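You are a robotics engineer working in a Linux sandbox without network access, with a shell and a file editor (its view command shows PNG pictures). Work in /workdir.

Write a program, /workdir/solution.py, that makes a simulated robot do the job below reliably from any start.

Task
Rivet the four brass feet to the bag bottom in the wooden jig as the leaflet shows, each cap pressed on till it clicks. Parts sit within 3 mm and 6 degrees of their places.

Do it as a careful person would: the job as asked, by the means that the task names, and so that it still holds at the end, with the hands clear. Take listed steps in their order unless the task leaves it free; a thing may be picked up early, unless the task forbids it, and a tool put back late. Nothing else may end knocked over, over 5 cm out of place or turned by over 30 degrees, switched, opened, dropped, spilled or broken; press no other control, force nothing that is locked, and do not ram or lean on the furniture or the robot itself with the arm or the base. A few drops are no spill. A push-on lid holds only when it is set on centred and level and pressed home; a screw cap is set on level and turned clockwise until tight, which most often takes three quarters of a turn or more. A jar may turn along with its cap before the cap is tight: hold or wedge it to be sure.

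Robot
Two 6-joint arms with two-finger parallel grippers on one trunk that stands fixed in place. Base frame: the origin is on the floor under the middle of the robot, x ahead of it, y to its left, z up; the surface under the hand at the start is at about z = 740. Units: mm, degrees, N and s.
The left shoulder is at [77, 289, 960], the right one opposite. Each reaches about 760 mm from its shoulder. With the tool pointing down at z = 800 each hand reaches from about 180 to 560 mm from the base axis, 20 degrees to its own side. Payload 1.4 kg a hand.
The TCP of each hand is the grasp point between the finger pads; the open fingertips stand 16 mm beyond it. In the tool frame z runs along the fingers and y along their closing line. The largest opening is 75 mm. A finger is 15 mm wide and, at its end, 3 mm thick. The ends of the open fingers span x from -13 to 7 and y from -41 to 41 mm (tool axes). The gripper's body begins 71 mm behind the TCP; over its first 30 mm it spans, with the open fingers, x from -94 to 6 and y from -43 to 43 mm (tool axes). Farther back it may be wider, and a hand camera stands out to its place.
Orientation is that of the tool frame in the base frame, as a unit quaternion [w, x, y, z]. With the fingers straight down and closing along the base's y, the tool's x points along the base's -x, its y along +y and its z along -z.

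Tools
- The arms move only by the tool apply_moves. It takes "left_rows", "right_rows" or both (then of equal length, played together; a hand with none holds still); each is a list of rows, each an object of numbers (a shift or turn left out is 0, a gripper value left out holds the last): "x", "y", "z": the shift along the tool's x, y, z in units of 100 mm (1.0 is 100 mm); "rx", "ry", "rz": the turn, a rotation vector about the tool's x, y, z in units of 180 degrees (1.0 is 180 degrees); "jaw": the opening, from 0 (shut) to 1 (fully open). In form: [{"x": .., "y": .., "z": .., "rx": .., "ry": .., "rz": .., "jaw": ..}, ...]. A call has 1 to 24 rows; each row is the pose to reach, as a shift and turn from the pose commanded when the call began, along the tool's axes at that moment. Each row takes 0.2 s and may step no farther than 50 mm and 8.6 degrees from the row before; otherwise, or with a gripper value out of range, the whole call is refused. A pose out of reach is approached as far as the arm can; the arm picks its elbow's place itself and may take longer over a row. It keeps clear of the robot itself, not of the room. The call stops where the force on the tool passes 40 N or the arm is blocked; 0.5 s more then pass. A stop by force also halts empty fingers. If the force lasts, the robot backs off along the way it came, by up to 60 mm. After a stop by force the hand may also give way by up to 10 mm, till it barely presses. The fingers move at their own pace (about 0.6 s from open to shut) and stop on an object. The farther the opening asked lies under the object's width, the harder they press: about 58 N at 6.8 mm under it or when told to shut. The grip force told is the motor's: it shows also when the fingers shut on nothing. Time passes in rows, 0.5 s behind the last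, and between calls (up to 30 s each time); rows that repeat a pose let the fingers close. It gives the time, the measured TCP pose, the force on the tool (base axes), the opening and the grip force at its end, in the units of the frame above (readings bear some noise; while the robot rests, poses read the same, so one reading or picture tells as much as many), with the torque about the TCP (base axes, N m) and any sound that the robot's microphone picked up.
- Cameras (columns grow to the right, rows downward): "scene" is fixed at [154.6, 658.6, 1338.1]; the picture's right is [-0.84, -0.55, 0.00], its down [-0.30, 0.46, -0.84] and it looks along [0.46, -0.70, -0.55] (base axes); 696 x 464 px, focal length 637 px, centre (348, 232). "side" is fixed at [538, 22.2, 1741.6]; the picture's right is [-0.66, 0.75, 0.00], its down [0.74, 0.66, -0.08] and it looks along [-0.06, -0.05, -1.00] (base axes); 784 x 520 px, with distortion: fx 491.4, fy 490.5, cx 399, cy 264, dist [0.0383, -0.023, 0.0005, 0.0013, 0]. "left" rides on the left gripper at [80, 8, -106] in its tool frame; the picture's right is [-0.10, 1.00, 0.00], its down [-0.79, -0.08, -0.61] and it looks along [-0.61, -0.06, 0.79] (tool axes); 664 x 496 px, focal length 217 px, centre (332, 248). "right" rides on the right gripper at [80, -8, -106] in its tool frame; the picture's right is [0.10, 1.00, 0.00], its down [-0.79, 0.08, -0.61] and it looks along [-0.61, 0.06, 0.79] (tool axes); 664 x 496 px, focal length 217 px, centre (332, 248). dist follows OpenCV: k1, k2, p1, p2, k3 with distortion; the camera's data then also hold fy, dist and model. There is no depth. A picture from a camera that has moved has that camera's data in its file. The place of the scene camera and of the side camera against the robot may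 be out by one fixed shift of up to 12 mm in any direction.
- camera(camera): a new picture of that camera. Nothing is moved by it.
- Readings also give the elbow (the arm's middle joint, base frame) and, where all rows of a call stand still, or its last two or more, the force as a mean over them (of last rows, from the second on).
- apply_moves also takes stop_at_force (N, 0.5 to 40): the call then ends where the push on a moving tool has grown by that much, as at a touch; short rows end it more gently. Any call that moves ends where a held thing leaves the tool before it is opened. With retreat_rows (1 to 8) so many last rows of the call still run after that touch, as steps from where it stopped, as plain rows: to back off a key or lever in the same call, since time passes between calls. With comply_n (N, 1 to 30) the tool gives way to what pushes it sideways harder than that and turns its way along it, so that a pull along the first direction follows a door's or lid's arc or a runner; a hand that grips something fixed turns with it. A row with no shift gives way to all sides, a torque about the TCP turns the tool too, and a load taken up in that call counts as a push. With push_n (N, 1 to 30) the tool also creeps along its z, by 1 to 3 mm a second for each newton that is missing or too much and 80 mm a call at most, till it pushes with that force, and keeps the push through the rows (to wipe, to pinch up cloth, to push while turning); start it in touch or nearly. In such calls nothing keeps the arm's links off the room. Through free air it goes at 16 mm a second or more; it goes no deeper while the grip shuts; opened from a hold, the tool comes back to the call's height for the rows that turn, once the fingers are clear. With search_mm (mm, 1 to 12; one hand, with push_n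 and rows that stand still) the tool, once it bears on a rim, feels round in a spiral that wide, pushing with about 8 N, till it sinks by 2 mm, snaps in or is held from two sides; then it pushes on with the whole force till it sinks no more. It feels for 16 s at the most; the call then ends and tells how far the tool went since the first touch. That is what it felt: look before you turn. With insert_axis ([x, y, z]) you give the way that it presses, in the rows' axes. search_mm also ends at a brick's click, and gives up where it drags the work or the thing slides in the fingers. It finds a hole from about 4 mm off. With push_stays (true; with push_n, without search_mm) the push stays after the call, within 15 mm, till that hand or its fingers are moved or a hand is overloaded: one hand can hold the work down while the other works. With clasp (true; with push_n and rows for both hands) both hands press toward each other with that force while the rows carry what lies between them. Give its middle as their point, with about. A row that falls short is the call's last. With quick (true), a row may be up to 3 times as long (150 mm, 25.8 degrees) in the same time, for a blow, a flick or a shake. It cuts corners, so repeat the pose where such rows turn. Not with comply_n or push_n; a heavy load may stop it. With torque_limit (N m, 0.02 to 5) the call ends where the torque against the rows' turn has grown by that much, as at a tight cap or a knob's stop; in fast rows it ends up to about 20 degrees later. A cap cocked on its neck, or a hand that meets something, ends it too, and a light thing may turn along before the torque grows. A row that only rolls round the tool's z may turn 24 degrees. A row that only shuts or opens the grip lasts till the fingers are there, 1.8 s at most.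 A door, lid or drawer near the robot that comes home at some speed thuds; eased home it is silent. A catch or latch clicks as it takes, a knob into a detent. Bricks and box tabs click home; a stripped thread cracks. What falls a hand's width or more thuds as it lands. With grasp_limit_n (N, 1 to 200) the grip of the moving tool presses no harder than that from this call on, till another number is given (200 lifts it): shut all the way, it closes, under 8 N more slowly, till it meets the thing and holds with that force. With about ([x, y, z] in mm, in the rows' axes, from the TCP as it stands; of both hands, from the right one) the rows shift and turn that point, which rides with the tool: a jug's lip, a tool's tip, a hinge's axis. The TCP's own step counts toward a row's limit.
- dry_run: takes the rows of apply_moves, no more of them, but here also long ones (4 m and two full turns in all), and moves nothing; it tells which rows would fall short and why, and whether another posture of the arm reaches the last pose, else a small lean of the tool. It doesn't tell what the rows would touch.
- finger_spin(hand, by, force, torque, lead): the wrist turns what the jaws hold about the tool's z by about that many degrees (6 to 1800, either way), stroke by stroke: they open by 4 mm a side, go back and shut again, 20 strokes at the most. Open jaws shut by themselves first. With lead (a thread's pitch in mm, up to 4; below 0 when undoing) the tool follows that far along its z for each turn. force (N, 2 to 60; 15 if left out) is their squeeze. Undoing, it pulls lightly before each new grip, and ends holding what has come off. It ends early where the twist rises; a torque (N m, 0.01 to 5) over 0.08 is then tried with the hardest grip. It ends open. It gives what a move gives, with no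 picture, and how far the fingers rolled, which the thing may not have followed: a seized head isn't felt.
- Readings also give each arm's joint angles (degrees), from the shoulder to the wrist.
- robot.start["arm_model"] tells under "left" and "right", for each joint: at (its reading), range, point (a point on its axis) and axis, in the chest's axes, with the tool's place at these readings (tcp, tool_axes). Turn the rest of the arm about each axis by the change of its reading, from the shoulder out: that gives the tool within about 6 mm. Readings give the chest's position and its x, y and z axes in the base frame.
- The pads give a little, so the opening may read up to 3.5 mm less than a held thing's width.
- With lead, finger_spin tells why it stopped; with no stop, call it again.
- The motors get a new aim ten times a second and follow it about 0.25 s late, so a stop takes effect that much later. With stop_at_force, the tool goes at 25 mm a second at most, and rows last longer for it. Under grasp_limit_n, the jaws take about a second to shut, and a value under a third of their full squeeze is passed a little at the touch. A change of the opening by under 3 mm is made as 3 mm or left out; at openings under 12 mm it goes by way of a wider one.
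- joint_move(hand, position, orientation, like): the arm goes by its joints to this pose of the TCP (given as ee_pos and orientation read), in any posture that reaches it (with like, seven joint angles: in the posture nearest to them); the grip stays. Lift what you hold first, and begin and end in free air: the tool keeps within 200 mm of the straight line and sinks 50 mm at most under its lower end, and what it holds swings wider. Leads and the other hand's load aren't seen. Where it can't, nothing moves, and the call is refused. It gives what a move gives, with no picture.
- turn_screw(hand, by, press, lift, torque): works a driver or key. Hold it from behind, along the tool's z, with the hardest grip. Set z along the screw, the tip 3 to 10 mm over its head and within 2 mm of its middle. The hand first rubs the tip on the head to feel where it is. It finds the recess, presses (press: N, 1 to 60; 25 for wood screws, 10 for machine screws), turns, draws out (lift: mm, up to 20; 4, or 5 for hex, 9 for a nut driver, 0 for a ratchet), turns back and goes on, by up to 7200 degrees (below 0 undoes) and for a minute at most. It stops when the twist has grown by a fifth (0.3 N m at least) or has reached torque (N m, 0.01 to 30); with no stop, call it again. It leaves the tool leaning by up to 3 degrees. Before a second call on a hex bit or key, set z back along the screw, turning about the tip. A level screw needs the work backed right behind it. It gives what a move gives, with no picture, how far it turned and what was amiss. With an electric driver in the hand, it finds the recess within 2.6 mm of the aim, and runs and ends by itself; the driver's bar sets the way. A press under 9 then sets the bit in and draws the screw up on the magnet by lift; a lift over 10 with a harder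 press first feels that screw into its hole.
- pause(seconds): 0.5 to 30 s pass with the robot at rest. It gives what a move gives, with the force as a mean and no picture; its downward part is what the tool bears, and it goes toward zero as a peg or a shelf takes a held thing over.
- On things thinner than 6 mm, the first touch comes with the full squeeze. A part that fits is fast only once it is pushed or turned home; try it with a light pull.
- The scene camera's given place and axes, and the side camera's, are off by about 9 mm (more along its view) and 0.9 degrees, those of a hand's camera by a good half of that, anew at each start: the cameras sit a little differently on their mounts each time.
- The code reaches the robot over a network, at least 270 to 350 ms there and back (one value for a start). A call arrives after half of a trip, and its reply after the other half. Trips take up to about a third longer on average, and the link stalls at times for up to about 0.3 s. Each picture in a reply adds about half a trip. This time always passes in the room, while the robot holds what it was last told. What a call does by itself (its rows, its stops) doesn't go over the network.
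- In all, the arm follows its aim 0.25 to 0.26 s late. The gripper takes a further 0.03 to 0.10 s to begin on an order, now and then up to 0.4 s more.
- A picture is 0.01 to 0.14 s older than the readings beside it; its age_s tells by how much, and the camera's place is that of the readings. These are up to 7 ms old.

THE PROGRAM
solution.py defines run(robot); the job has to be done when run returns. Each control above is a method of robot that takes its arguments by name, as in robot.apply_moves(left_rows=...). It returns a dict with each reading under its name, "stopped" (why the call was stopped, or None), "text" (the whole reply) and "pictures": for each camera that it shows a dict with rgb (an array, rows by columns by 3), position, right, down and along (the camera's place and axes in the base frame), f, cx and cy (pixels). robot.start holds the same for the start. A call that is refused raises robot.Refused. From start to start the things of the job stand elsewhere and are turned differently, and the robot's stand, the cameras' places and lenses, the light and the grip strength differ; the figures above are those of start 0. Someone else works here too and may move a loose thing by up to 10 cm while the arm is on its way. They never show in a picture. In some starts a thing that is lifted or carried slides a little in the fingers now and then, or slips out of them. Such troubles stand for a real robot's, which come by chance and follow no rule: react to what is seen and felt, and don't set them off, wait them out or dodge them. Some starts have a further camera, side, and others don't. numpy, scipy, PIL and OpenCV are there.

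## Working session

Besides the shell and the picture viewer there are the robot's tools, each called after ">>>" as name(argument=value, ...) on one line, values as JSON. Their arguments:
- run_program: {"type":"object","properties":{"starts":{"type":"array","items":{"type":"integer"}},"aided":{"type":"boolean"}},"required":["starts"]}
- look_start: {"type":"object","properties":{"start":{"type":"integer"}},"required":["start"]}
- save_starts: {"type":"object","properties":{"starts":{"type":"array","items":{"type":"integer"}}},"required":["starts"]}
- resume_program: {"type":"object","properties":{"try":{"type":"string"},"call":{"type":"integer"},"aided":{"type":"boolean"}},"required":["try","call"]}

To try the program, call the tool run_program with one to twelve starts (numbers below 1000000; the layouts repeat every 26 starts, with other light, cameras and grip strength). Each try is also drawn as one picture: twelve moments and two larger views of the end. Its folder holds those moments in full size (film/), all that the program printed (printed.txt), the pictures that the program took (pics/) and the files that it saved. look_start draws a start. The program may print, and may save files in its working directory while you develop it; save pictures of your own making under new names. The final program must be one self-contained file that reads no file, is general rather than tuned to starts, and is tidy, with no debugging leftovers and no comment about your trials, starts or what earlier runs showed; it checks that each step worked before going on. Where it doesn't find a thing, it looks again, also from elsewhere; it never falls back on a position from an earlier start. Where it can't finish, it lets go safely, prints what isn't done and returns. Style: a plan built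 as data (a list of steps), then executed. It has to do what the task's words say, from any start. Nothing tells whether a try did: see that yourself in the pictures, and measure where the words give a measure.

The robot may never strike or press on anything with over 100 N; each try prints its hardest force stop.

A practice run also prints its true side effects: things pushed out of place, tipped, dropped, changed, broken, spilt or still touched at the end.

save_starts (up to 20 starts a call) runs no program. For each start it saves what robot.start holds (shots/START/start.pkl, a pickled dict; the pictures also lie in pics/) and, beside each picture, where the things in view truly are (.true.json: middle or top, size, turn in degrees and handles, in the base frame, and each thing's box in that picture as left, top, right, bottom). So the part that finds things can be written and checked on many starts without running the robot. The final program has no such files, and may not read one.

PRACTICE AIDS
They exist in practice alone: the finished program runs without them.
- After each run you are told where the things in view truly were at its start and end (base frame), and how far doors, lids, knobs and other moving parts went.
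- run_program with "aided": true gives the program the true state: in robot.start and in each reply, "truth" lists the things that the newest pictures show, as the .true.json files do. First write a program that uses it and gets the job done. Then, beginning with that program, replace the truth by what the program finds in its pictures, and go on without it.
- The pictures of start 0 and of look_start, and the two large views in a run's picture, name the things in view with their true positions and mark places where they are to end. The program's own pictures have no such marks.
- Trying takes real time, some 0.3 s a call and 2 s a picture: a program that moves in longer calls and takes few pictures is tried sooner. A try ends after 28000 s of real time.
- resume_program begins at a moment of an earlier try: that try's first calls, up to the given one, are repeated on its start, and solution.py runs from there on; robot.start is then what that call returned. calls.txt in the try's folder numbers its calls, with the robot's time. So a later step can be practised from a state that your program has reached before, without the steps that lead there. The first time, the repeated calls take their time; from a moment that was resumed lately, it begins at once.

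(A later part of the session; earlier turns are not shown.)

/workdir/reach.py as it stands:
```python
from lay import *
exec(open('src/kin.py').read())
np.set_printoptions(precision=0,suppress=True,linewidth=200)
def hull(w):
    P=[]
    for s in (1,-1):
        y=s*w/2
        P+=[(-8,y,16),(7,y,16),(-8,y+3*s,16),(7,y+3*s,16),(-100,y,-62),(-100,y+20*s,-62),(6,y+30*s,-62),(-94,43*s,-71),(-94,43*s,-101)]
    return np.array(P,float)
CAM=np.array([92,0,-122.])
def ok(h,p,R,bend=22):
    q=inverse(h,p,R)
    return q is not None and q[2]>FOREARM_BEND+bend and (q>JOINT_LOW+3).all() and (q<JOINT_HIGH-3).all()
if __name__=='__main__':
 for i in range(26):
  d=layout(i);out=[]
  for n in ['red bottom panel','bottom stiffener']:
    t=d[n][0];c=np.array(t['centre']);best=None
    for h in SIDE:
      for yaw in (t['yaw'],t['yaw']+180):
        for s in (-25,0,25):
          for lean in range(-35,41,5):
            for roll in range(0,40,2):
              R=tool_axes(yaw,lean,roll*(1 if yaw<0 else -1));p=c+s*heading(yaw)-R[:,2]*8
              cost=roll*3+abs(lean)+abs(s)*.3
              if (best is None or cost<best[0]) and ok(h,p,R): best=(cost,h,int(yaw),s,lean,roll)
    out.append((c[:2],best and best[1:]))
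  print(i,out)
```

```bash
cd /workdir/src && cat reach.py holds.py hands.py job.py
```

```text
SIGHT_LINE = rot([0, 1, 0], -13.0) @ UP
PARKED = np.array([300.0, 430.0, 930.0])


def gap_between(points, things, need=0.0, table=40.0):
    """The least distance from these points to the things, less what each point needs; distances over table don't matter."""
    need, gap = need * np.ones(len(points)), table
    for thing in things:
        near = ((np.linalg.norm(points - thing.pose.p, axis=1) - need < thing.extent + gap)
                & (points[:, 2] - need < thing.pose(thing.hull)[:, 2].max() + gap))
        if near.any():
            gap = min(gap, (thing.distance(points[near]) - need[near]).min())
    return gap


def clearance(points, things):
    """The least distance from these points to the table and the things."""
    return gap_between(points, things, 0.0, points[:, 2].min() - TABLE_Z)


def azimuth(arm, point):
    x, y, _ = point - arm_base(arm.hand)
    return math.degrees(math.atan2(y, x))


def outline_of(arm, opening=None):
    """Points of the gripper and of what it holds, in the tool frame."""
    points = gripper_points(max(arm.opening, arm.jaw) if opening is None else opening)
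    return np.vstack([points, arm.grip(arm.load.hull)]) if arm.load else points


def raised(arm, pose, height):
    """Joint readings for the pose lifted to a height, and drawn toward the shoulder as far as reach demands."""
    inward = -heading(azimuth(arm, pose.p))
    rise = max(height - pose.p[2], 0.0)
    choices = (arm.joints(pose.moved(UP * rise + inward * rise * share)) for share in (0.0, 0.15, 0.4, 0.8))
    return next((q for q in choices if q is not None), None)


def travel(arm, goal, things, margin=15.0):
    """Takes the tool to a pose through free air, over the things if need be."""
    things = [thing for thing in things if thing is not arm.load]
    points, here, end = outline_of(arm), arm.tool, arm.joints(goal)
    if end is None:
        raise Trouble(f"the {arm.hand} arm does not reach")
    room = [clearance(pose(points), things) - 1.0 for pose in (here, goal)]

    def clear(start, stop):
        for q in arm.between(start, stop, 12.0):
            pose = arm.calibration.tool(q, 0.0)
            wanted = min(margin, *(gap + 0.25 * np.linalg.norm(pose.p - at.p) for gap, at in zip(room, (here, goal))))
            if clearance(pose(points), things) < wanted - 1.0:
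                return False
        return True

    for height in TABLE_Z + np.array([0.0, 75.0, 100.0, 130.0, 170.0]):
        stops = [arm.q] + [raised(arm, pose, height) for pose in (here, goal) if pose.p[2] < height - 5.0] + [end]
        if all(q is not None for q in stops) and all(clear(*leg) for leg in zip(stops, stops[1:])):
            if arm.follow(stops[1:], 30.0):
                raise Trouble(f"the {arm.hand} arm was stopped on its way")
            return
    raise Trouble(f"no free way for the {arm.hand} arm")


def viewpoint(arm, target, distance, things, swing=0.0, lean=15.0):
    """A tool pose that shows the target clear of the fingers, about as swung from the arm's plane and as leant as asked."""
    points = outline_of(arm)
    choices = [(0.4 * abs(s - swing) + abs(l - lean), s, l) for s in range(-75, 76, 15) for l in range(-10, 46, 5)]
    for _, s, l in sorted(choices):
        R = tool_axes(azimuth(arm, target) + s * SIDE[arm.hand], l)
        pose = Pose(target - R @ (distance * SIGHT_LINE + arm.calibration.mount.p), R)
        if arm.joints(pose, 12.0) is not None and clearance(pose(points), [t for t in things if t is not arm.load]) > 25.0:
            return pose
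    return None


def park(arm, things):
    place = PARKED * (1.0, SIDE[arm.hand], 1.0)
    if np.linalg.norm(arm.tool.p - place) > 60.0:
        travel(arm, Pose(place, tool_axes(azimuth(arm, place))), things)
TIP_CORNERS = np.array([(FINGER_FRONT, 0.0, FINGER_TIP), (FINGER_BACK[0], 0.0, FINGER_TIP)])
PAD_MIDDLE = np.array([1.0, 0.0, 14.0])


def pinch(height, R, along=0.0):
    """The grip on a thing whose upright axis runs between the pads, the fingertips' ends at a height on it."""
    p = np.array([along, 0.0, 0.0]) - R @ PAD_MIDDLE
    p[2] = height - (TIP_CORNERS @ R.T)[:, 2].min()
    return Pose(p, R).inv()


def grips(thing):
    """The ways to hold a thing, as its pose in the tool frame, each with how awkward it is."""
    if isinstance(thing, Part):
        return [((lean / 20.0) ** 2, pinch(thing.pinch_height, tool_axes(0.0, lean))) for lean in range(0, 51, 5)]
    if isinstance(thing, Rest):
        return [((lean / 25.0) ** 2 + 0.1 * (depth + 10.0) + abs(along + 45.0) / 50.0, pinch(depth, tool_axes(90.0, lean)) @ Pose((rail, -along, 0.0)))
                for lean in range(0, 46, 5) for rail in (-45.0, 45.0)
                for along, depth in ((-62.0, -10.0), (-45.0, -10.0), (-28.0, -10.0), (-3.0, -6.0), (0.0, -6.0), (3.0, -6.0))]
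    end = thing.slabs[0].half[0] - 18.0
    return [(((lean + 10.0) / 25.0) ** 2 + (roll / 4.0) ** 2 + 2.5 * math.sqrt(abs(along) / 40.0),
             pinch(thing.height - 4.5 - thing.width / 2 * abs(math.sin(math.radians(roll))), tool_axes(0.0, lean, roll), along))
            for lean in range(-35, 31, 5) for roll in range(-9, 10, 3) for along in (-end, -20.0, 0.0, 20.0, end)]


def strain(q):
    """How awkward a posture is: a wrist far from straight or an elbow near to it."""
    return ((q[4] - 90.0) / 50.0) ** 2 + (q[5] / 110.0) ** 2 + (q[3] / 85.0) ** 4 + (max(55.0 - q[2], 0.0) / 15.0) ** 2


def room(tool, opening, things):
    """How much room the gripper has to spare; it needs more the farther from the fingertips."""
    points = gripper_points(opening)
    need, points = 0.04 * np.linalg.norm(points[:, ::2] - PAD_MIDDLE[::2], axis=1), tool(points)
    return min((points[:, 2] - need).min() - TABLE_Z, gap_between(points, things, need + 1.0, 12.0))


def best_turn(arm, thing, pose, grip, opening, things, lift=0.0):
    """Of the poses that are alike for this thing, the best one to hold it in, with its cost (infinite where there is none)."""
    things = [other for other in things if other is not thing]
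    options = []
    for turn in thing.turns:
        turned = pose.moved(turn=UP * turn)
        q = arm.joints(turned @ grip.inv(), 6.0)
        if q is not None:
            options.append((strain(q), turned))
    best = (math.inf, None)
    for cost, turned in sorted(options, key=lambda option: option[0]):
        if cost >= best[0]:
            break
        tool = turned @ grip.inv()
        if arm.joints(tool.moved(UP * (30.0 + thing.height))) is not None and room(tool.moved(UP * lift), opening, things) > 0.0:
            crowding = 1.0 / (0.3 + max(room(tool.moved(UP * (lift + 5.0)), opening + 4.0, things), 0.0) / 2.0)
            eye = tool(arm.calibration.mount.p)
            hidden = 1.0 - unhidden(turned(thing.hull[::7]) + UP * 2.0, eye, things).mean()
            best = min(best, (cost + crowding + 3.0 * hidden, turned), key=lambda option: option[0])
    return best


def best_hold(arms, thing, seat, things, most=math.inf, seat_things=None):
    """The best way to take a thing to a seat in one go: cost, arm, grip and the thing's pose as the grip takes it."""
    best = (most, None, None, None)
    lift = 0.0 if isinstance(thing, Part) else 4.0
    for awkward, grip in sorted(grips(thing), key=lambda option: option[0]):
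        for arm in arms:
            if awkward < best[0]:
                cost, turned = best_turn(arm, thing, thing.pose, grip, thing.approach, things)
                if seat and awkward + cost < best[0]:
                    cost += best_turn(arm, thing, seat, grip, thing.release, seat_things or things, lift)[0]
                if awkward + cost < best[0]:
                    best = (awkward + cost, arm, grip, turned)
    return best


def slides(rest, things):
    """Ways to slide the rest aside and nearer, clear of all else: each a length and a list of poses."""
    load = [thing for thing in things if rest.carries(thing)]
    others = [thing for thing in things if thing is not rest and thing not in load]
    points = np.vstack([rest.hull] + [(rest.pose.inv() @ thing.pose)(thing.hull) for thing in load])[::2]
    need = min(gap_between(rest.pose(points), others) - 1.0, 8.0)

    def march(pose, shift, turn, most):
        poses = [pose]
        while len(poses) <= most and gap_between(poses[-1].moved(shift, turn)(points), others, table=10.0) > need:
            poses.append(poses[-1].moved(shift, turn))
        return poses

    nearer, ways = np.array([-5.0, 0.0, 0.0]), []
    for start in march(rest.pose, nearer, None, 8)[::-3]:
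        for side in (1.0, -1.0):
            for aside in march(start, (0.0, 5.0 * side, 0.0), None, 40)[::4]:
                for turned in march(aside, np.zeros(3), 4.0 * side * UP, 4)[::2]:
                    way = [rest.pose, start, aside, turned]
                    ways += [way + [end] for end in march(turned, nearer, None, 24)[::-4]]
    return [(sum(np.linalg.norm(a.offset_to(b) * (1, 1, 1, 1, 1, 2)) for a, b in zip(way, way[1:])), way[1:]) for way in ways]


def best_slide(arms, rest, plate, seat, things, most):
    """The way to slide the rest after which a plate on it goes best to a seat, or None."""
    riders = [rest] + [thing for thing in things if rest.carries(thing)]
    others = [thing for thing in things if thing not in riders]
    ends = (rest.pose.inv() @ plate.pose)([(-75.0, 0.0, 0.0), (75.0, 0.0, 0.0)])

    def promise(option):
        reach = min(np.linalg.norm((end - arm_base(arm.hand))[:2]) for arm in arms for end in option[1][-1](ends))
        return option[0] + (max(reach - 575.0, 0.0) / 12.0) ** 2

    best = (most, None)
    for bother, way in sorted(((1.5 + length / 50.0, way) for length, way in slides(rest, things)), key=promise)[:12]:
        moved = [type(thing)(way[-1] @ rest.pose.inv() @ thing.pose) for thing in riders]
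        cost = bother + best_hold(arms, moved[riders.index(plate)], seat, others + moved, best[0] - bother)[0]
        if cost < best[0] - 0.2:
            best = (cost, way)
    return best[1]


def fingertip_pose(arms, point, things):
    """The best arm and tool pose to press on a point from above with the shut fingertips, or None."""
    options = []
    for arm in arms:
        for lean in range(0, 31, 5):
            R = tool_axes(azimuth(arm, point), lean)
            corner = TIP_CORNERS[0] if lean else TIP_CORNERS.mean(axis=0)
            pose = Pose(point - R @ corner, R)
            postures = [arm.joints(pose.moved(UP * rise), 6.0) for rise in (-8.0, 25.0)]
            if all(q is not None for q in postures) and room(pose.moved(UP * 3.0), 0.0, things) > 0.0:
                options.append(((lean / 15.0) ** 2 + max(map(strain, postures)), arm, pose))
    return min(options, key=lambda option: option[0])[1:] if options else None
class Lost(Trouble):
    """A thing is not where it was thought to be."""

    def __init__(self, thing):
        super().__init__(f"the {thing.name} is not where it was")
        self.thing = thing


def spread_in(R, shifts, turns):
    """The covariance of a pose from its spreads along and about the axes R."""
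    root = np.kron(np.eye(2), R) * np.concatenate([shifts, turns])
    return root @ root.T


def refit(bench, view, thing, reach):
    """Sets a lying thing's pose by a close view; raises Lost where the view doesn't show it within reach of its place."""
    if isinstance(thing, Part):
        rough, score = best_pose([view], thing, [thing.pose], grid(reach, 0.7))
        pose, share, count = fit_thing([view], thing, rough, bench.things, lying(2.0), (3, 2, 2))
    else:
        pose, share, count = find_flat([view], thing, thing.pose, bench.things, reach, 4.0)
    if share < 0.5 or count < 10:
        raise Lost(thing)
    thing.pose = pose


def see_load(bench, arm):
    """Measures how the held thing sits in the fingers."""
    thing = arm.load
    view = bench.look(arm)
    if abs(arm.opening - thing.width + 1.5) > 3.0 + 0.05 * thing.width:
        raise Lost(thing)
    if isinstance(thing, Part):
        level = rot(UP, arm.tool.yaw)
        spread = spread_in(level, (2.0, 0.5, 0.2), (0.5, 1.5, 0.01))
    else:
        spread = spread_in(arm.tool.R, (2.0, 0.7, 1.0), (2.0, 2.0, 1.0))
    pose, share, count = fit_thing([view], thing, thing.pose, bench.things, spread, (4, 3, 2, 2))
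    thing.pose, arm.grip = pose, arm.tool.inv() @ pose
    return share


def take(bench, arm, thing, grip, turned, lift=30.0):
    """Looks, closes on the thing with this grip and lifts it."""
    thing.pose, arm.jaw = turned, thing.approach

    def tool(height):
        return thing.pose.moved(UP * height) @ grip.inv()

    travel(arm, tool(30.0 + thing.height), bench.things)
    refit(bench, bench.look(arm), thing, 12.0)
    arm.glide(tool(14.0), 8.0)
    refit(bench, bench.look(arm, False), thing, 3.0)
    arm.settle(tool(0.0), 1.3, 4)
    arm.set_jaw(0.0, grasp_limit_n=thing.squeeze)
    arm.load, arm.grip = thing, arm.tool.inv() @ thing.pose
    if not isinstance(thing, Rest):
        arm.grip.p[1] = 0.0
    see_load(bench, arm)
    if lift:
        arm.glide(arm.tool.moved(UP * lift), 8.0)
        see_load(bench, arm)


def let_go(arm):
    """Opens the fingers and lifts them clear."""
    opening, arm.load = arm.load.release, None
    arm.set_jaw(opening)
    arm.glide(arm.tool.moved(UP * 30.0), 8.0)


def put(bench, arm, seat, entry):
    """Sets the held thing down at a seat that it enters over the last entry millimetres."""
    thing = arm.load
    lift = 0.0 if isinstance(thing, Part) else 6.0
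    seat = best_turn(arm, thing, seat, arm.grip, thing.release, bench.things, lift)[1]
    if seat is None:
        raise Trouble(f"the {thing.name} can't be brought to its place as it is held")

    def tool(height):
        return seat.moved(UP * height) @ arm.grip.inv()

    def height():
        return (thing.pose.p - seat.p)[2]

    travel(arm, tool(entry + 20.0), bench.things)
    see_load(bench, arm)
    arm.glide(tool(entry + 6.0), 5.0)
    see_load(bench, arm)
    arm.settle(tool(entry + 2.5), 0.9, 4)
    lowest = next((h for h in range(7) if room(tool(h), thing.release, [t for t in bench.things if t is not thing]) > -1.0), 7)
    arm.glide(tool(lowest - 1.5), 3.0)
    see_load(bench, arm)
    down = arm.aim.R.T @ -UP
    if entry and height() > lowest + 0.5 * entry:
        arm.play([arm.aimed_joints] * 2, push_n=8.0, search_mm=4.0, insert_axis=list(map(float, down)))
        see_load(bench, arm)
    if isinstance(thing, Cap) and entry:
        arm.play([arm.aimed_joints] * 8, push_n=25.0, insert_axis=list(map(float, down)))
        see_load(bench, arm)
    let_go(arm)
    thing.pose = seat
class Job:
    def __init__(self, robot):
        self.arms = [Arm(robot, hand) for hand in SIDE]
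        self.bench = Bench()
        self.seated = []

    def turn_to(self, arm):
        """Gets the other arm out of this one's way."""
        for other in self.arms:
            if other is not arm:
                park(other, self.bench.things)

    def look_at(self, arm, target, distance, swing=0.0, lean=15.0):
        pose = viewpoint(arm, np.array(target, float), distance, self.bench.things, swing, lean)
        if pose is None:
            return []
        travel(arm, pose, self.bench.things)
        return [self.bench.look(arm)]

    def survey(self):
        bench, views = self.bench, []
        for arm in self.arms:
            self.turn_to(arm)
            side = SIDE[arm.hand]
            if not bench.jig:
                near = np.array([480.0, 30.0, 755.0])
                view, = self.look_at(arm, near, 340.0)
                bench.find_jig(view, near)
                bench.anchor(arm, view)
            jig, own = bench.jig.pose.p, []
            for stop in ((jig, 330, 0, 15), (jig, 270, 45, 5), (jig, 270, -45, 25), ((620, 260 * side, 745), 300, 0, 25),
                         ((340, 260 * side, 745), 300, 0, 0), ((330, 0, 745), 260, 0, 0), (jig + (130, 0, 0), 230, 0, 30), (jig, 190, 20, 20)):
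                own += self.look_at(arm, *stop)
            bench.calibrate(arm, own)
            views += own
        bench.find_plates(views)
        bench.find_scenery(views)
        bench.find_parts(views)

    def staging_spot(self, arm, part, grip, seat):
        """A free place where this arm can set the part down and from which it goes easily to its seat."""
        bench = self.bench
        others = [thing for thing in bench.things if thing is not part]
        spots = [flat_pose(x, y, TABLE_Z) for x in range(320, 581, 20) for y in range(-320, 321, 20)]
        spots = [spot for spot in spots if min(thing.distance(spot.p + 6.0 * UP) for thing in others) > 40.0 and bench.in_work_area(spot.p)]
        spots.sort(key=lambda spot: np.linalg.norm(spot.p - seat.p + (70.0, 0.0, 0.0)) + 0.3 * np.linalg.norm(spot.p - part.pose.p))
        for spot in spots:
            if best_turn(arm, part, spot, grip, part.release, others)[0] < 3.0:
                if best_hold(self.arms, type(part)(spot), seat, others, 3.5)[1]:
                    return spot
        raise Trouble(f"no free place to take the {part.name} anew")

    def seat_part(self, parts, hole):
        bench = self.bench
        loose = [part for part in parts if part not in self.seated]
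        seat = bench.jig.pose @ Pose(HOLES[hole] + UP * loose[0].seat_height)
        (cost, arm, grip, turned), part = min(((best_hold(self.arms, part, seat, bench.things, 4.5), part) for part in loose), key=lambda o: o[0][0])
        if not arm:
            (cost, arm, grip, turned), part = min(((best_hold(self.arms, part, None, bench.things), part) for part in loose), key=lambda o: o[0][0])
            spot = self.staging_spot(arm, part, grip, seat)
            self.turn_to(arm)
            take(bench, arm, part, grip, turned)
            put(bench, arm, spot, 0.0)
            cost, arm, grip, turned = best_hold(self.arms, part, seat, bench.things)
        self.turn_to(arm)
        take(bench, arm, part, grip, turned)
        put(bench, arm, seat, part.entry)
        self.seated.append(part)
        self.look_at(arm, seat.p, 190.0)

    def rake(self, plate, goal, arm, path):
        bench = self.bench
        self.turn_to(arm)
        arm.jaw = RAKE_OPENING
        travel(arm, path[0].moved(UP * 20.0), bench.things)
        refit(bench, bench.look(arm), plate, 12.0)
        arm, path = rake_path([arm], plate, goal, bench.things)
        arm.settle(path[0].moved(UP * 10.0), 1.5)
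        arm.settle(path[0], 1.5, 3)
        bench.look(arm, False)
        arm.follow([arm.calibration.joints(pose) for pose in path[1:]], 5.0)
        bench.look(arm, False)
        arm.glide(arm.tool.moved(UP * 25.0 + 5.0 * bench.rest.pose.R[:, 1]), 8.0)
        plate.pose = goal
        view = self.look_at(arm, plate.pose.p, 220.0, 0.0, 25.0)
        refit(bench, view[0], plate, 110.0)

    def slide_rest(self, goal):
        bench, rest = self.bench, self.bench.rest
        riders = [(plate, rest.pose.inv() @ plate.pose) for plate in (bench.panel, bench.stiffener) if rest.carries(plate)]
        fixed = [thing for thing in bench.things if thing not in [plate for plate, _ in riders]]
        cost, arm, grip, turned = best_hold(self.arms, rest, goal, bench.things, seat_things=fixed)
        self.turn_to(arm)
        take(bench, arm, rest, grip, turned, 0.0)
        arm.glide(goal.moved(UP * 0.5) @ arm.grip.inv(), 5.0)
        for plate, place in riders:
            plate.pose = rest.pose @ place
        let_go(arm)
        view = self.look_at(arm, rest.pose.p, 220.0, 0.0, 25.0)
        for thing in [plate for plate, _ in riders] + [rest]:
            thing.pose = flat_pose(*thing.pose.p[:2], REST_Z, thing.pose.yaw)
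            refit(bench, view[0], thing, 12.0)

    def lay_plate(self, plate):
        bench = self.bench
        seat = bench.jig.pose @ Pose(UP * plate.seat_height)
        for _ in range(3):
            cost, arm, grip, turned = best_hold(self.arms, plate, seat, bench.things)
            if cost < 4.0:
                break
            rest = bench.rest.pose
            lane = max(-56.0, rest.inv()(bench.jig.pose((0.0, 84.0, 0.0)))[1])
            goal = rest @ flat_pose(0.0, lane, 0.0, 0.0 if plate.pose.R[:, 0] @ rest.R[:, 0] > 0 else 180.0)
            others = [thing for thing in bench.things if thing is not plate]
            raking = rake_path(self.arms, plate, goal, bench.things)
            if raking and best_hold(self.arms, type(plate)(goal), seat, others, cost - 1.5)[1]:
                self.rake(plate, goal, *raking)
            elif not arm:
                self.slide_rest(best_slide(self.arms, bench.rest, plate, seat, bench.things, 15.0)[1])
            else:
                break
        self.turn_to(arm)
        take(bench, arm, plate, grip, turned)
        put(bench, arm, seat, plate.entry)
        self.look_at(arm, seat.p, 190.0)


def run(robot):
    job = Job(robot)
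    job.survey()
    for hole in range(4):
        job.seat_part(job.bench.feet, hole)
    job.lay_plate(job.bench.panel)
    job.lay_plate(job.bench.stiffener)
    for hole in range(4):
        job.seat_part(job.bench.caps, hole)
```

```bash
cd /workdir && cat src/devlog.py t32.py ld.py ed.py mo.py
```

```text
import pickle, traceback, time as _time
np.set_printoptions(precision=2, suppress=True, linewidth=220)
_LOG = open('log.txt', 'w')
_S = dict(n=0, depth=0, view=None, bench=None, pic=0, job=None)
def LOG(*a):
    print(' ' * _S['depth'] + ' '.join(str(x) for x in a), file=_LOG, flush=True)
def _overlay():
    v, b = _S['view'], _S['bench']
    if v is None: return
    _S['view'] = None
    im = cv2.resize(np.clip(v.image[:380], 0, 255).astype(np.uint8), None, fx=2, fy=2, interpolation=cv2.INTER_CUBIC)
    for t in b.things:
        if hasattr(t, 'edges'):
            for p in v.project(visible_edges(v, t, b.things).placed(t.pose).points):
                cv2.circle(im, (int((p[0] * 2 + .5) * 16), int((p[1] * 2 + .5) * 16)), 11, (0, 255, 0), -1, cv2.LINE_AA, 4)
    cv2.imwrite('o_%03d.jpg' % _S['n'], im[..., ::-1], [1, 88])
    _VIEWS.append(dict(n=_S['n'], pic=_S['pic'], p=v.pose.p, R=v.pose.R, hidden=np.packbits(v.hidden), things=[(type(t).__name__, t.pose.p.copy(), t.pose.R.copy()) for t in b.things]))
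_VIEWS = []
class _Proxy:
    def __init__(s, r): s.r = r; s.start = r.start; s.Refused = r.Refused
    def __getattr__(s, name):
        def call(**k):
            _overlay(); _S['n'] += 1
            rep = getattr(s.r, name)(**k)
            if name == 'camera':
                _S['pic'] += 1
                _S['truth'] = rep.get('truth')
            else:
                h = 'left' if 'left_rows' in k else 'right'
                o = {a: b for a, b in k.items() if not a.endswith('rows')}
                extra = [x for x in rep['text'].split('\n') if not x.startswith(('left_', 'right_', 't:', 'chest', 'truth', 'left joints', 'right joints'))]
                _S['last'] = '#%d t%.0f F%s w%.1f g%.0f' % (_S['n'], rep['t'], np.array(rep[h + '_ft_force']).round(), rep[h + '_grip_width'], rep[h + '_grip_force'])
                if o or rep['stopped'] or extra: LOG('CALL', _S['last'], {a: (np.round(b, 2).tolist()) for a, b in o.items()}, rep['stopped'], extra, {a: rep[a] for a in rep if 'sound' in a})
            return rep
        return call
def _wrap(owner, name, before=None, after=None):
    ns = owner if isinstance(owner, dict) else None
    f = ns[name] if ns else getattr(owner, name)
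    def g(*a, **k):
        if before: LOG(before(*a, **k))
        _S['depth'] += 1 if before else 0
        try: r = f(*a, **k)
        except Trouble as e:
            LOG('!!', name, repr(e)); raise
        finally: _S['depth'] -= 1 if before else 0
        if after:
            t = after(r, *a, **k)
            if t: LOG(t)
        return r
    if ns: ns[name] = g
    else: setattr(owner, name, g)
def _tl(T): return 'lean%.0f roll%.0f yaw%.0f' % (math.degrees(math.asin(-T.R[2, 0])), math.degrees(math.asin(T.R[2, 1])), (T.yaw + 360) % 360 - 180)
def _look(r, b, arm, *a, **k):
    _S['view'], _S['bench'] = r, b
    return 'look #%d %s' % (_S['n'], 'anchored' if getattr(r, 'anchored', 0) else '')
_G = globals()
_wrap(Bench, 'look', None, _look)
_wrap(Bench, 'fit_camera', None, lambda r, b, v, *a: '  cam %s share %.2f n%d' % (r[0], r[2], r[3]))
_wrap(Arm, 'glide', None, lambda r, arm, goal, *a, **k: 'glide %s to %s err %s' % (_S['last'], goal.p.round(1), goal.offset_to(arm.tool)))
_wrap(_G, 'fit_thing', None, lambda r, views, thing, base, *a, **k: '  fit %s %s d%s share %.2f n%d' % (thing.name, r[0].p.round(1), thing.pose.offset_to(r[0]), r[1], r[2]) if len(views) == 1 else None)
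_wrap(_G, 'take', lambda b, arm, thing, grip, turned, *a: 'TAKE %s %s at %s %s grip %s q %s' % (arm.hand, thing.name, thing.pose.p.round(), _tl(turned @ grip.inv()), grip.p.round(1), arm.joints(turned @ grip.inv()).round()))
_wrap(_G, 'put', lambda b, arm, seat, *a: 'PUT %s at %s' % (arm.load.name, seat.p.round(1)))
_wrap(_G, 'see_load', None, lambda r, b, arm, *a: '  load at %s tilt %.1f grip %s' % (arm.load.pose.p.round(1), arm.load.tilt, arm.grip.p))
for _n in ('survey', 'seat_part', 'rake', 'slide_rest', 'lay_plate'):
    if hasattr(Job, _n): _wrap(Job, _n, lambda *a, _n=_n: '== %s #%d' % (_n, _S['n']))
_run = run
def run(robot):
    pickle.dump(robot.start, open('start.pkl', 'wb'))
    t0 = _time.process_time()
    try: _run(_Proxy(robot))
    except Exception:
        LOG(traceback.format_exc()); print(traceback.format_exc()[-300:])
    _overlay(); pickle.dump(_VIEWS, open('views.pkl', 'wb'))
    print('calls', _S['n'], 'cpu %.0f' % (_time.process_time() - t0))
from t17 import *
import sys
SB={0:(570,465),1:(520,465)}
def mk2(st):
    d=layout(st);b=Bench()
    bl=d['spring block'][0]['centre'] if 'spring block' in d else SB[st];jx,jy=bl[0]-59,bl[1]-385
    b.jig=Jig(flat_pose(jx,jy,756,-90))
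    P=lambda t,z:flat_pose(*t['centre'][:2],z,t['yaw'])
    b.panel=Panel(P(d['red bottom panel'][0],754));b.stiffener=Stiffener(P(d['bottom stiffener'][0],754));b.rest=Rest(b.panel.pose@Pose((0,45,0)))
    b.feet=[Foot(P(t,740)) for t in d['brass bag foot']];b.caps=[Cap(P(t,740)) for t in d['rivet cap']]
    far=b.stiffener.pose(b.stiffener.hull)[:,0].max()
    L=lambda x,y:Thing(Pose((x,y,743),rot([0,1,0],25)),(Slab(40,380,1,0,300,x=20),))
    b.leaflets=[L(far+15,jy),L(jx+208,jy+470)]
    b.blocks=[Thing(flat_pose(bl[0],bl[1],740),(Slab(184,128,4,0,13),Slab(138,82,4,0,42)))]
    return b
if __name__=='__main__':
 for st in map(int,sys.argv[1:]):
    b=mk2(st);print(st,'jig',b.jig.pose.p[:2].round(),'rest',b.rest.pose.p[:2].round(),round(b.rest.pose.yaw),len(b.feet),len(b.caps))
    for p,hole in zip(b.feet,HOLES): p.pose=b.jig.pose@Pose(hole+UP*p.seat_height)
    home=b.rest.pose
    for kind in (b.panel,b.stiffener):
        t0=time.time()
        seat=b.jig.pose@Pose(UP*kind.seat_height);h=best_hold(arms,kind,seat,b.things,4.5)
        if not h[1]:
            perch=b.jig.pose@Pose((9,0,23.65));h=best_hold(arms,kind,perch,b.things);s='relay '+str(desc(h))
            way=h[0]>8 and best_slide(arms,b.rest,kind,perch,b.things,min(h[0],25))
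            if way:
                riders=[t for t in b.things if b.rest.carries(t)]
                rh=best_hold(arms,b.rest,way[-1],b.things,seat_things=[t for t in b.things if t not in riders])
                s+=' | slide %s hold %s'%(home.offset_to(way[-1])[[0,1,5]].round(),desc(rh)and desc(rh)[:26])
                for t in riders: t.pose=way[-1]@b.rest.pose.inv()@t.pose
                b.rest.pose=way[-1];s+=' -> '+str(desc(best_hold(arms,kind,perch,b.things)))
            print('  ',kind.name[:3],s,round(time.time()-t0))
        kind.pose=seat
    for p in b.caps+[Foot(flat_pose(*t['centre'][:2],740)) for t in layout(st)['brass bag foot']]:
        h=best_hold(arms,p,None,b.things)
        if h[0]>4.5: print('   far',p.name,p.pose.p[:2],desc(h))
from dev import *
def srcs(names): return '\n\n'.join(open(f'/workdir/src/{n}.py').read() for n in names if os.path.exists(f'/workdir/src/{n}.py'))
MODS=['kin','vis','things','gripper','arm','bench','reach','holds','hands','job']
for _n in MODS:
    if os.path.exists(f'/workdir/src/{_n}.py'): exec(compile(open(f'/workdir/src/{_n}.py').read(),f'/workdir/src/{_n}.py','exec'))
def sub(f,a,b):
    f='/workdir/src/'+f+'.py';s=open(f).read(); assert a in s,(f,a); open(f,'w').write(s.replace(a,b,1))
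def between(f,a,b,new):
    f='/workdir/src/'+f+'.py';s=open(f).read(); i=s.index(a); j=s.index(b,i) if b else len(s); open(f,'w').write(s[:i]+new+s[j:])
import sys,cv2,numpy as np
from common import mont,lab
# usage: mo.py run ncol scale box(x0,y0,x1,y1 in 2x px | all) n1 n2 ...
run,nc,sc,box=sys.argv[1],int(sys.argv[2]),float(sys.argv[3]),sys.argv[4]
ims=[]
for n in sys.argv[5:]:
    r=run
    if ':' in n: r,n=n.split(':');r=run.split('_')[0]+'_start'+r
    im=cv2.imread(f'/workdir/runs/{r}/o_{int(n):03d}.jpg')
    if box!='all': b=list(map(int,box.split(',')));im=im[b[1]:b[3],b[0]:b[2]]
    ims.append(lab(cv2.resize(im,None,fx=sc,fy=sc,interpolation=cv2.INTER_AREA if sc<1 else cv2.INTER_CUBIC),n))
cv2.imwrite('/workdir/v/m.png',mont(ims,nc))
```

View /workdir/start0/pics/000_scene.png

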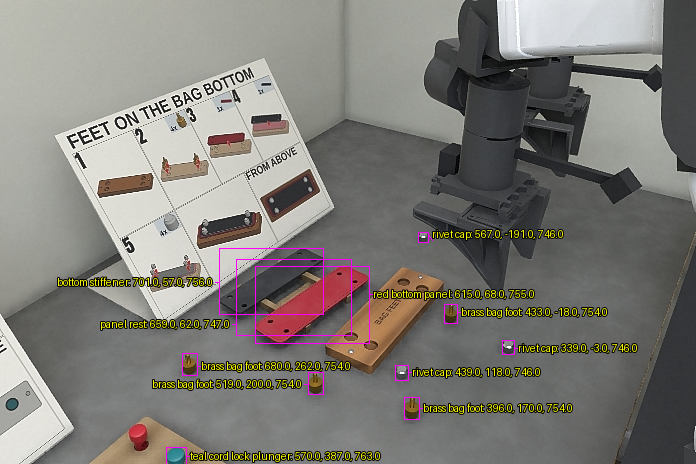

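```bash
cd /workdir && sed -i 's/^SB=.*/SB={0:(570,415),9:(520,465)}/' t32.py && cat t17.py | head -40; (OMP_NUM_THREADS=1 python t32.py 0 1 2 3 4 5 6 7 8 9 10 11 12 > /tmp/a.txt 2>&1 & OMP_NUM_THREADS=1 python t32.py 13 14 15 16 17 18 19 20 21 22 23 24 25 > /tmp/b.txt 2>&1; wait); cat /tmp/a.txt /tmp/b.txt
```

```text
from ld import *
exec(open('src/holds.py').read())
O=pickle.load(open('t10b.pkl','rb'))
class A(Arm):
    def __init__(s,h):
        s.hand=h;s.calibration=Calibration(h,Pose((80,8*SIDE[h],-106)),np.eye(6));s.calibration.x[:]=0
arms=[A(h) for h in SIDE]
def mk(st):
    b=Bench()
    T=layout(st)['red bottom panel'][0];X=flat_pose(*T['centre'][:2],REST_Z,T['yaw'])@Pose(*O[st][1][1:3]).inv()
    for n,p,R,sl in O[st]:
        p,R=X(p),X.R@R
        if n=='Thing': b.leaflets.append(Thing(Pose(p,R),[Slab(*h,r,bo,to,*at[:2]) for h,r,bo,to,at in sl]))
        else:
            t=globals()[n](Pose(p,R))
            if n=='Foot': b.feet.append(t)
            elif n=='Cap': b.caps.append(t)
            else: setattr(b,n.lower(),t)
    return b
def desc(h):
    c,a,g,t=h
    if not a: return None
    T=t@g.inv();q=a.joints(T);return str(T.inv()(t.p)[0].round())+' %.1f %s lean%.0f roll%.0f q2=%.0f q4=%.0f q5=%.0f'%(c,a.hand[0],math.degrees(math.asin(-T.R[2,0])),math.degrees(math.asin(T.R[2,1])),q[2],q[4],q[5])
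if __name__=='__main__':
  for st in O:
    b=mk(st);t0=time.time();print(st)
    for kind in (b.feet,b.panel,b.stiffener,b.caps):
        if isinstance(kind,list):
            left=list(kind)
            for hole in HOLES:
                seat=b.jig.pose@Pose(hole+UP*kind[0].seat_height)
                hs=[(best_hold(arms,p,seat,b.things),p) for p in left];h,p=min(hs,key=lambda x:x[0][0]);left.remove(p)
                h[0]>4 and print('  ',p.name,p.pose.p[:2].round(),desc(h),'' if h[0]<6 else ('alone',desc(best_hold(arms,p,None,b.things))));p.pose=seat
        else:
            seat=b.jig.pose@Pose(UP*kind.seat_height);h=best_hold(arms,kind,seat,b.things);print('  ',kind.name,desc(h))
            if h[0]>5:
                p0=kind.pose
                for sh in ((0,-35,0),(0,-45,0),(0,-55,0),(25,-45,0),(-25,-45,0)):
                    kind.pose=p0;to=b.rest.pose@Pose(sh);r=fingertip_poses(arms,[kind.pose.p+UP*kind.height,to.p+UP*kind.height],b.things)
                    kind.pose=to;print('    drag',sh,r and (r[0].hand,round(math.degrees(math.acos(-r[1][0].R[2,2])))),desc(best_hold(arms,kind,seat,b.things)))
0 jig [511.  30.] rest [660.  63.] -97 4 4
   red relay None | slide [-5.  0.  8.] hold -2.0 7.0 l lean40 roll0 q2 -> 2.0 9.0 l lean-25 roll-9 q2=43 q4=68 q5=105 3
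   sti relay None | slide [-40.  80.  24.] hold -58.0 3.1 l lean25 roll0 q -> 70.0 9.0 l lean-20 roll-6 q2=44 q4=72 q5=106 3
1 jig [461.  80.] rest [601.  88.] -93 4 4
   sti relay None | slide [-15.   0.   8.] hold -44.0 1.8 l lean15 roll0 q -> 72.0 11.2 l lean-15 roll-9 q2=46 q4=77 q5=100 2
   far foot [716. 328.] 17.0 5.6 l lean45 roll0 q2=49 q4=100 q5=10
2 jig [511. -20.] rest [654.  15.] -92 4 4
   red relay 72.0 10.1 r lean-30 roll6 q2=41 q4=62 q5=105 | slide [-15.  20.   8.] hold -2.0 8.5 r lean45 roll0 q2 -> 77.0 6.9 l lean-20 roll0 q2=47 q4=71 q5=106 3
   sti relay None | slide [-40. 100.  24.] hold -58.0 3.3 l lean25 roll0 q -> 69.0 6.9 l lean-20 roll0 q2=45 q4=72 q5=114 2
3 jig [461. -20.] rest [605. -20.] -90 4 4
   sti relay None | slide [-10. -20. -16.] hold -43.0 2.5 r lean20 roll0 q -> 63.0 7.1 r lean-30 roll0 q2=53 q4=62 q5=115 2
4 jig [461.  80.] rest [599.  70.] -89 4 4
   sti relay None 2
5 jig [461. -70.] rest [607. -10.] -98 4 4
   red relay 2.0 5.3 r lean30 roll-3 q2=42 q4=67 q5=-52 1
   sti relay 61.0 13.2 r lean-35 roll9 q2=42 q4=59 q5=108 | slide [-15. -40.   0.] hold -42.0 2.7 r lean25 roll0 q -> 67.0 9.2 r lean-25 roll6 q2=43 q4=67 q5=105 3
6 jig [461. -20.] rest [606. -26.] -94 4 4
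   sti relay None | slide [-15. -60.  -8.] hold -43.0 2.3 r lean20 roll0 q -> -1.0 5.8 r lean-35 roll3 q2=41 q4=58 q5=113 2
7 jig [461. -20.] rest [590. -17.] -91 4 4
   sti relay None | slide [ -15. -100.   -8.] hold -43.0 2.2 r lean20 roll0 q -> -0.0 4.8 r lean-25 roll3 q2=41 q4=67 q5=107 2
8 jig [461. -70.] rest [593. -40.] -92 4 4
   sti relay None | slide [-20.  80.  16.] hold -42.0 2.5 r lean25 roll0 q -> -65.0 8.0 l lean25 roll3 q2=42 q4=70 q5=-58 3
9 jig [461.  80.] rest [604. 197.] -90 4 4
   sti relay None | slide [-30.   0.   8.] hold -45.0 1.6 l lean10 roll0 q -> 0.0 5.7 l lean-25 roll-6 q2=48 q4=66 q5=97 2
   far cap [655. -44.] 5.0 4.9 r lean40 roll0 q2=44 q4=90 q5=0
10 jig [461. -20.] rest [602. -16.] -82 4 4
   red relay 0.0 4.6 r lean-25 roll3 q2=41 q4=66 q5=101 1
   sti relay 65.0 13.0 l lean-30 roll-9 q2=41 q4=65 q5=112 | slide [-10.  80.   8.] hold -41.0 2.8 r lean30 roll0 q -> 66.0 6.8 l lean-25 roll0 q2=51 q4=67 q5=112 2
11 jig [461.  30.] rest [600.  41.] -87 4 4
   sti relay None | slide [-15.  20.   0.] hold -43.0 2.1 l lean20 roll0 q -> 70.0 12.0 l lean-20 roll-9 q2=41 q4=72 q5=100 3
12 jig [ 511. -120.] rest [ 651. -125.] -96 4 4
   sti relay None | slide [ -40. -120.  -16.] hold -59.0 2.5 r lean20 roll0 q -> 69.0 7.4 r lean-20 roll3 q2=41 q4=71 q5=99 2
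   far foot [689.  74.] 17.0 6.0 l lean45 roll0 q2=42 q4=94 q5=4
13 jig [461. -70.] rest [ 598. -134.] -92 4 4
   sti relay None | slide [-15.   0.   0.] hold -45.0 1.7 r lean10 roll0 q -> 74.0 11.5 r lean-10 roll9 q2=41 q4=81 q5=94 2
14 jig [511. -20.] rest [663.  -4.] -93 4 4
   red relay 68.0 10.8 r lean-35 roll6 q2=41 q4=57 q5=103 3
   sti relay None | slide [ -45. -160.  -16.] hold -39.0 3.9 r lean35 roll0 q -> 0.0 7.0 r lean-30 roll6 q2=41 q4=64 q5=112 2
   far cap [ 742. -208.] 7.0 8.4 r lean50 roll0 q2=40 q4=88 q5=-2
15 jig [461.  80.] rest [623.  77.] -93 4 4
   sti relay None | slide [-30.  20.  16.] hold -43.0 2.1 l lean20 roll0 q -> -1.0 5.6 l lean-35 roll-3 q2=43 q4=58 q5=113 3
16 jig [461. -20.] rest [619. -30.] -87 4 4
   red relay 0.0 4.9 r lean-30 roll3 q2=43 q4=61 q5=104 1
   sti relay None | slide [-25. -60. -16.] hold -42.0 2.5 r lean25 roll0 q -> -1.0 5.8 r lean-35 roll3 q2=42 q4=58 q5=114 2
17 jig [ 511. -120.] rest [ 655. -120.] -90 4 4
   red relay 2.0 8.0 r lean-15 roll9 q2=44 q4=77 q5=100 | slide [-15.   0.  -8.] hold 0.0 6.2 r lean35 roll0 q2= -> -0.0 3.8 r lean-25 roll0 q2=47 q4=66 q5=107 3
   sti relay None 2
   far cap [ 719. -347.] 6.0 5.6 r lean45 roll0 q2=48 q4=95 q5=5
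18 jig [461. -20.] rest [605. -20.] -90 4 4
   sti relay None | slide [-10. -20. -16.] hold -43.0 2.5 r lean20 roll0 q -> 63.0 7.1 r lean-30 roll0 q2=53 q4=62 q5=115 2
19 jig [461. -20.] rest [600. -36.] -92 4 4
   sti relay None | slide [-20. -80.  -8.] hold -43.0 2.1 r lean20 roll0 q -> -0.0 5.0 r lean-30 roll3 q2=43 q4=62 q5=108 2
20 jig [ 461. -120.] rest [ 602. -116.] -90 4 4
   sti relay None | slide [-15.   0.  -8.] hold -44.0 1.8 r lean15 roll0 q -> 0.0 6.8 r lean-30 roll6 q2=41 q4=62 q5=105 2
21 jig [461. -70.] rest [605. -70.] -90 4 4
   sti relay None | slide [-10.   0. -16.] hold -43.0 2.1 r lean20 roll0 q -> 66.0 6.7 r lean-25 roll0 q2=49 q4=67 q5=112 2
22 jig [461. -20.] rest [606. -14.] -94 4 4
   red relay -1.0 4.5 r lean-35 roll0 q2=60 q4=58 q5=115 1
   sti relay None | slide [-15.   0.  -8.] hold -42.0 2.5 l lean25 roll0 q -> 67.0 7.5 r lean-25 roll3 q2=45 q4=68 q5=114 2
23 jig [511. -20.] rest [651.  -7.] -91 4 4
   red relay 75.0 9.7 r lean-25 roll6 q2=41 q4=67 q5=102 3
   sti relay None | slide [-90. 160.   0.] hold -56.0 3.3 l lean30 roll0 q -> 2.0 7.7 l lean30 roll6 q2=41 q4=61 q5=-79 2
24 jig [461. -20.] rest [605. -20.] -90 4 4
   sti relay None | slide [-10.  60.  16.] hold -42.0 2.6 r lean25 roll0 q -> 63.0 7.2 l lean-30 roll0 q2=53 q4=62 q5=115 2
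25 jig [461.  30.] rest [592.  28.] -88 4 4
   sti relay None | slide [-15. 100.   8.] hold -43.0 2.1 l lean20 roll0 q -> -0.0 4.6 l lean-25 roll-3 q2=42 q4=67 q5=107 2
```

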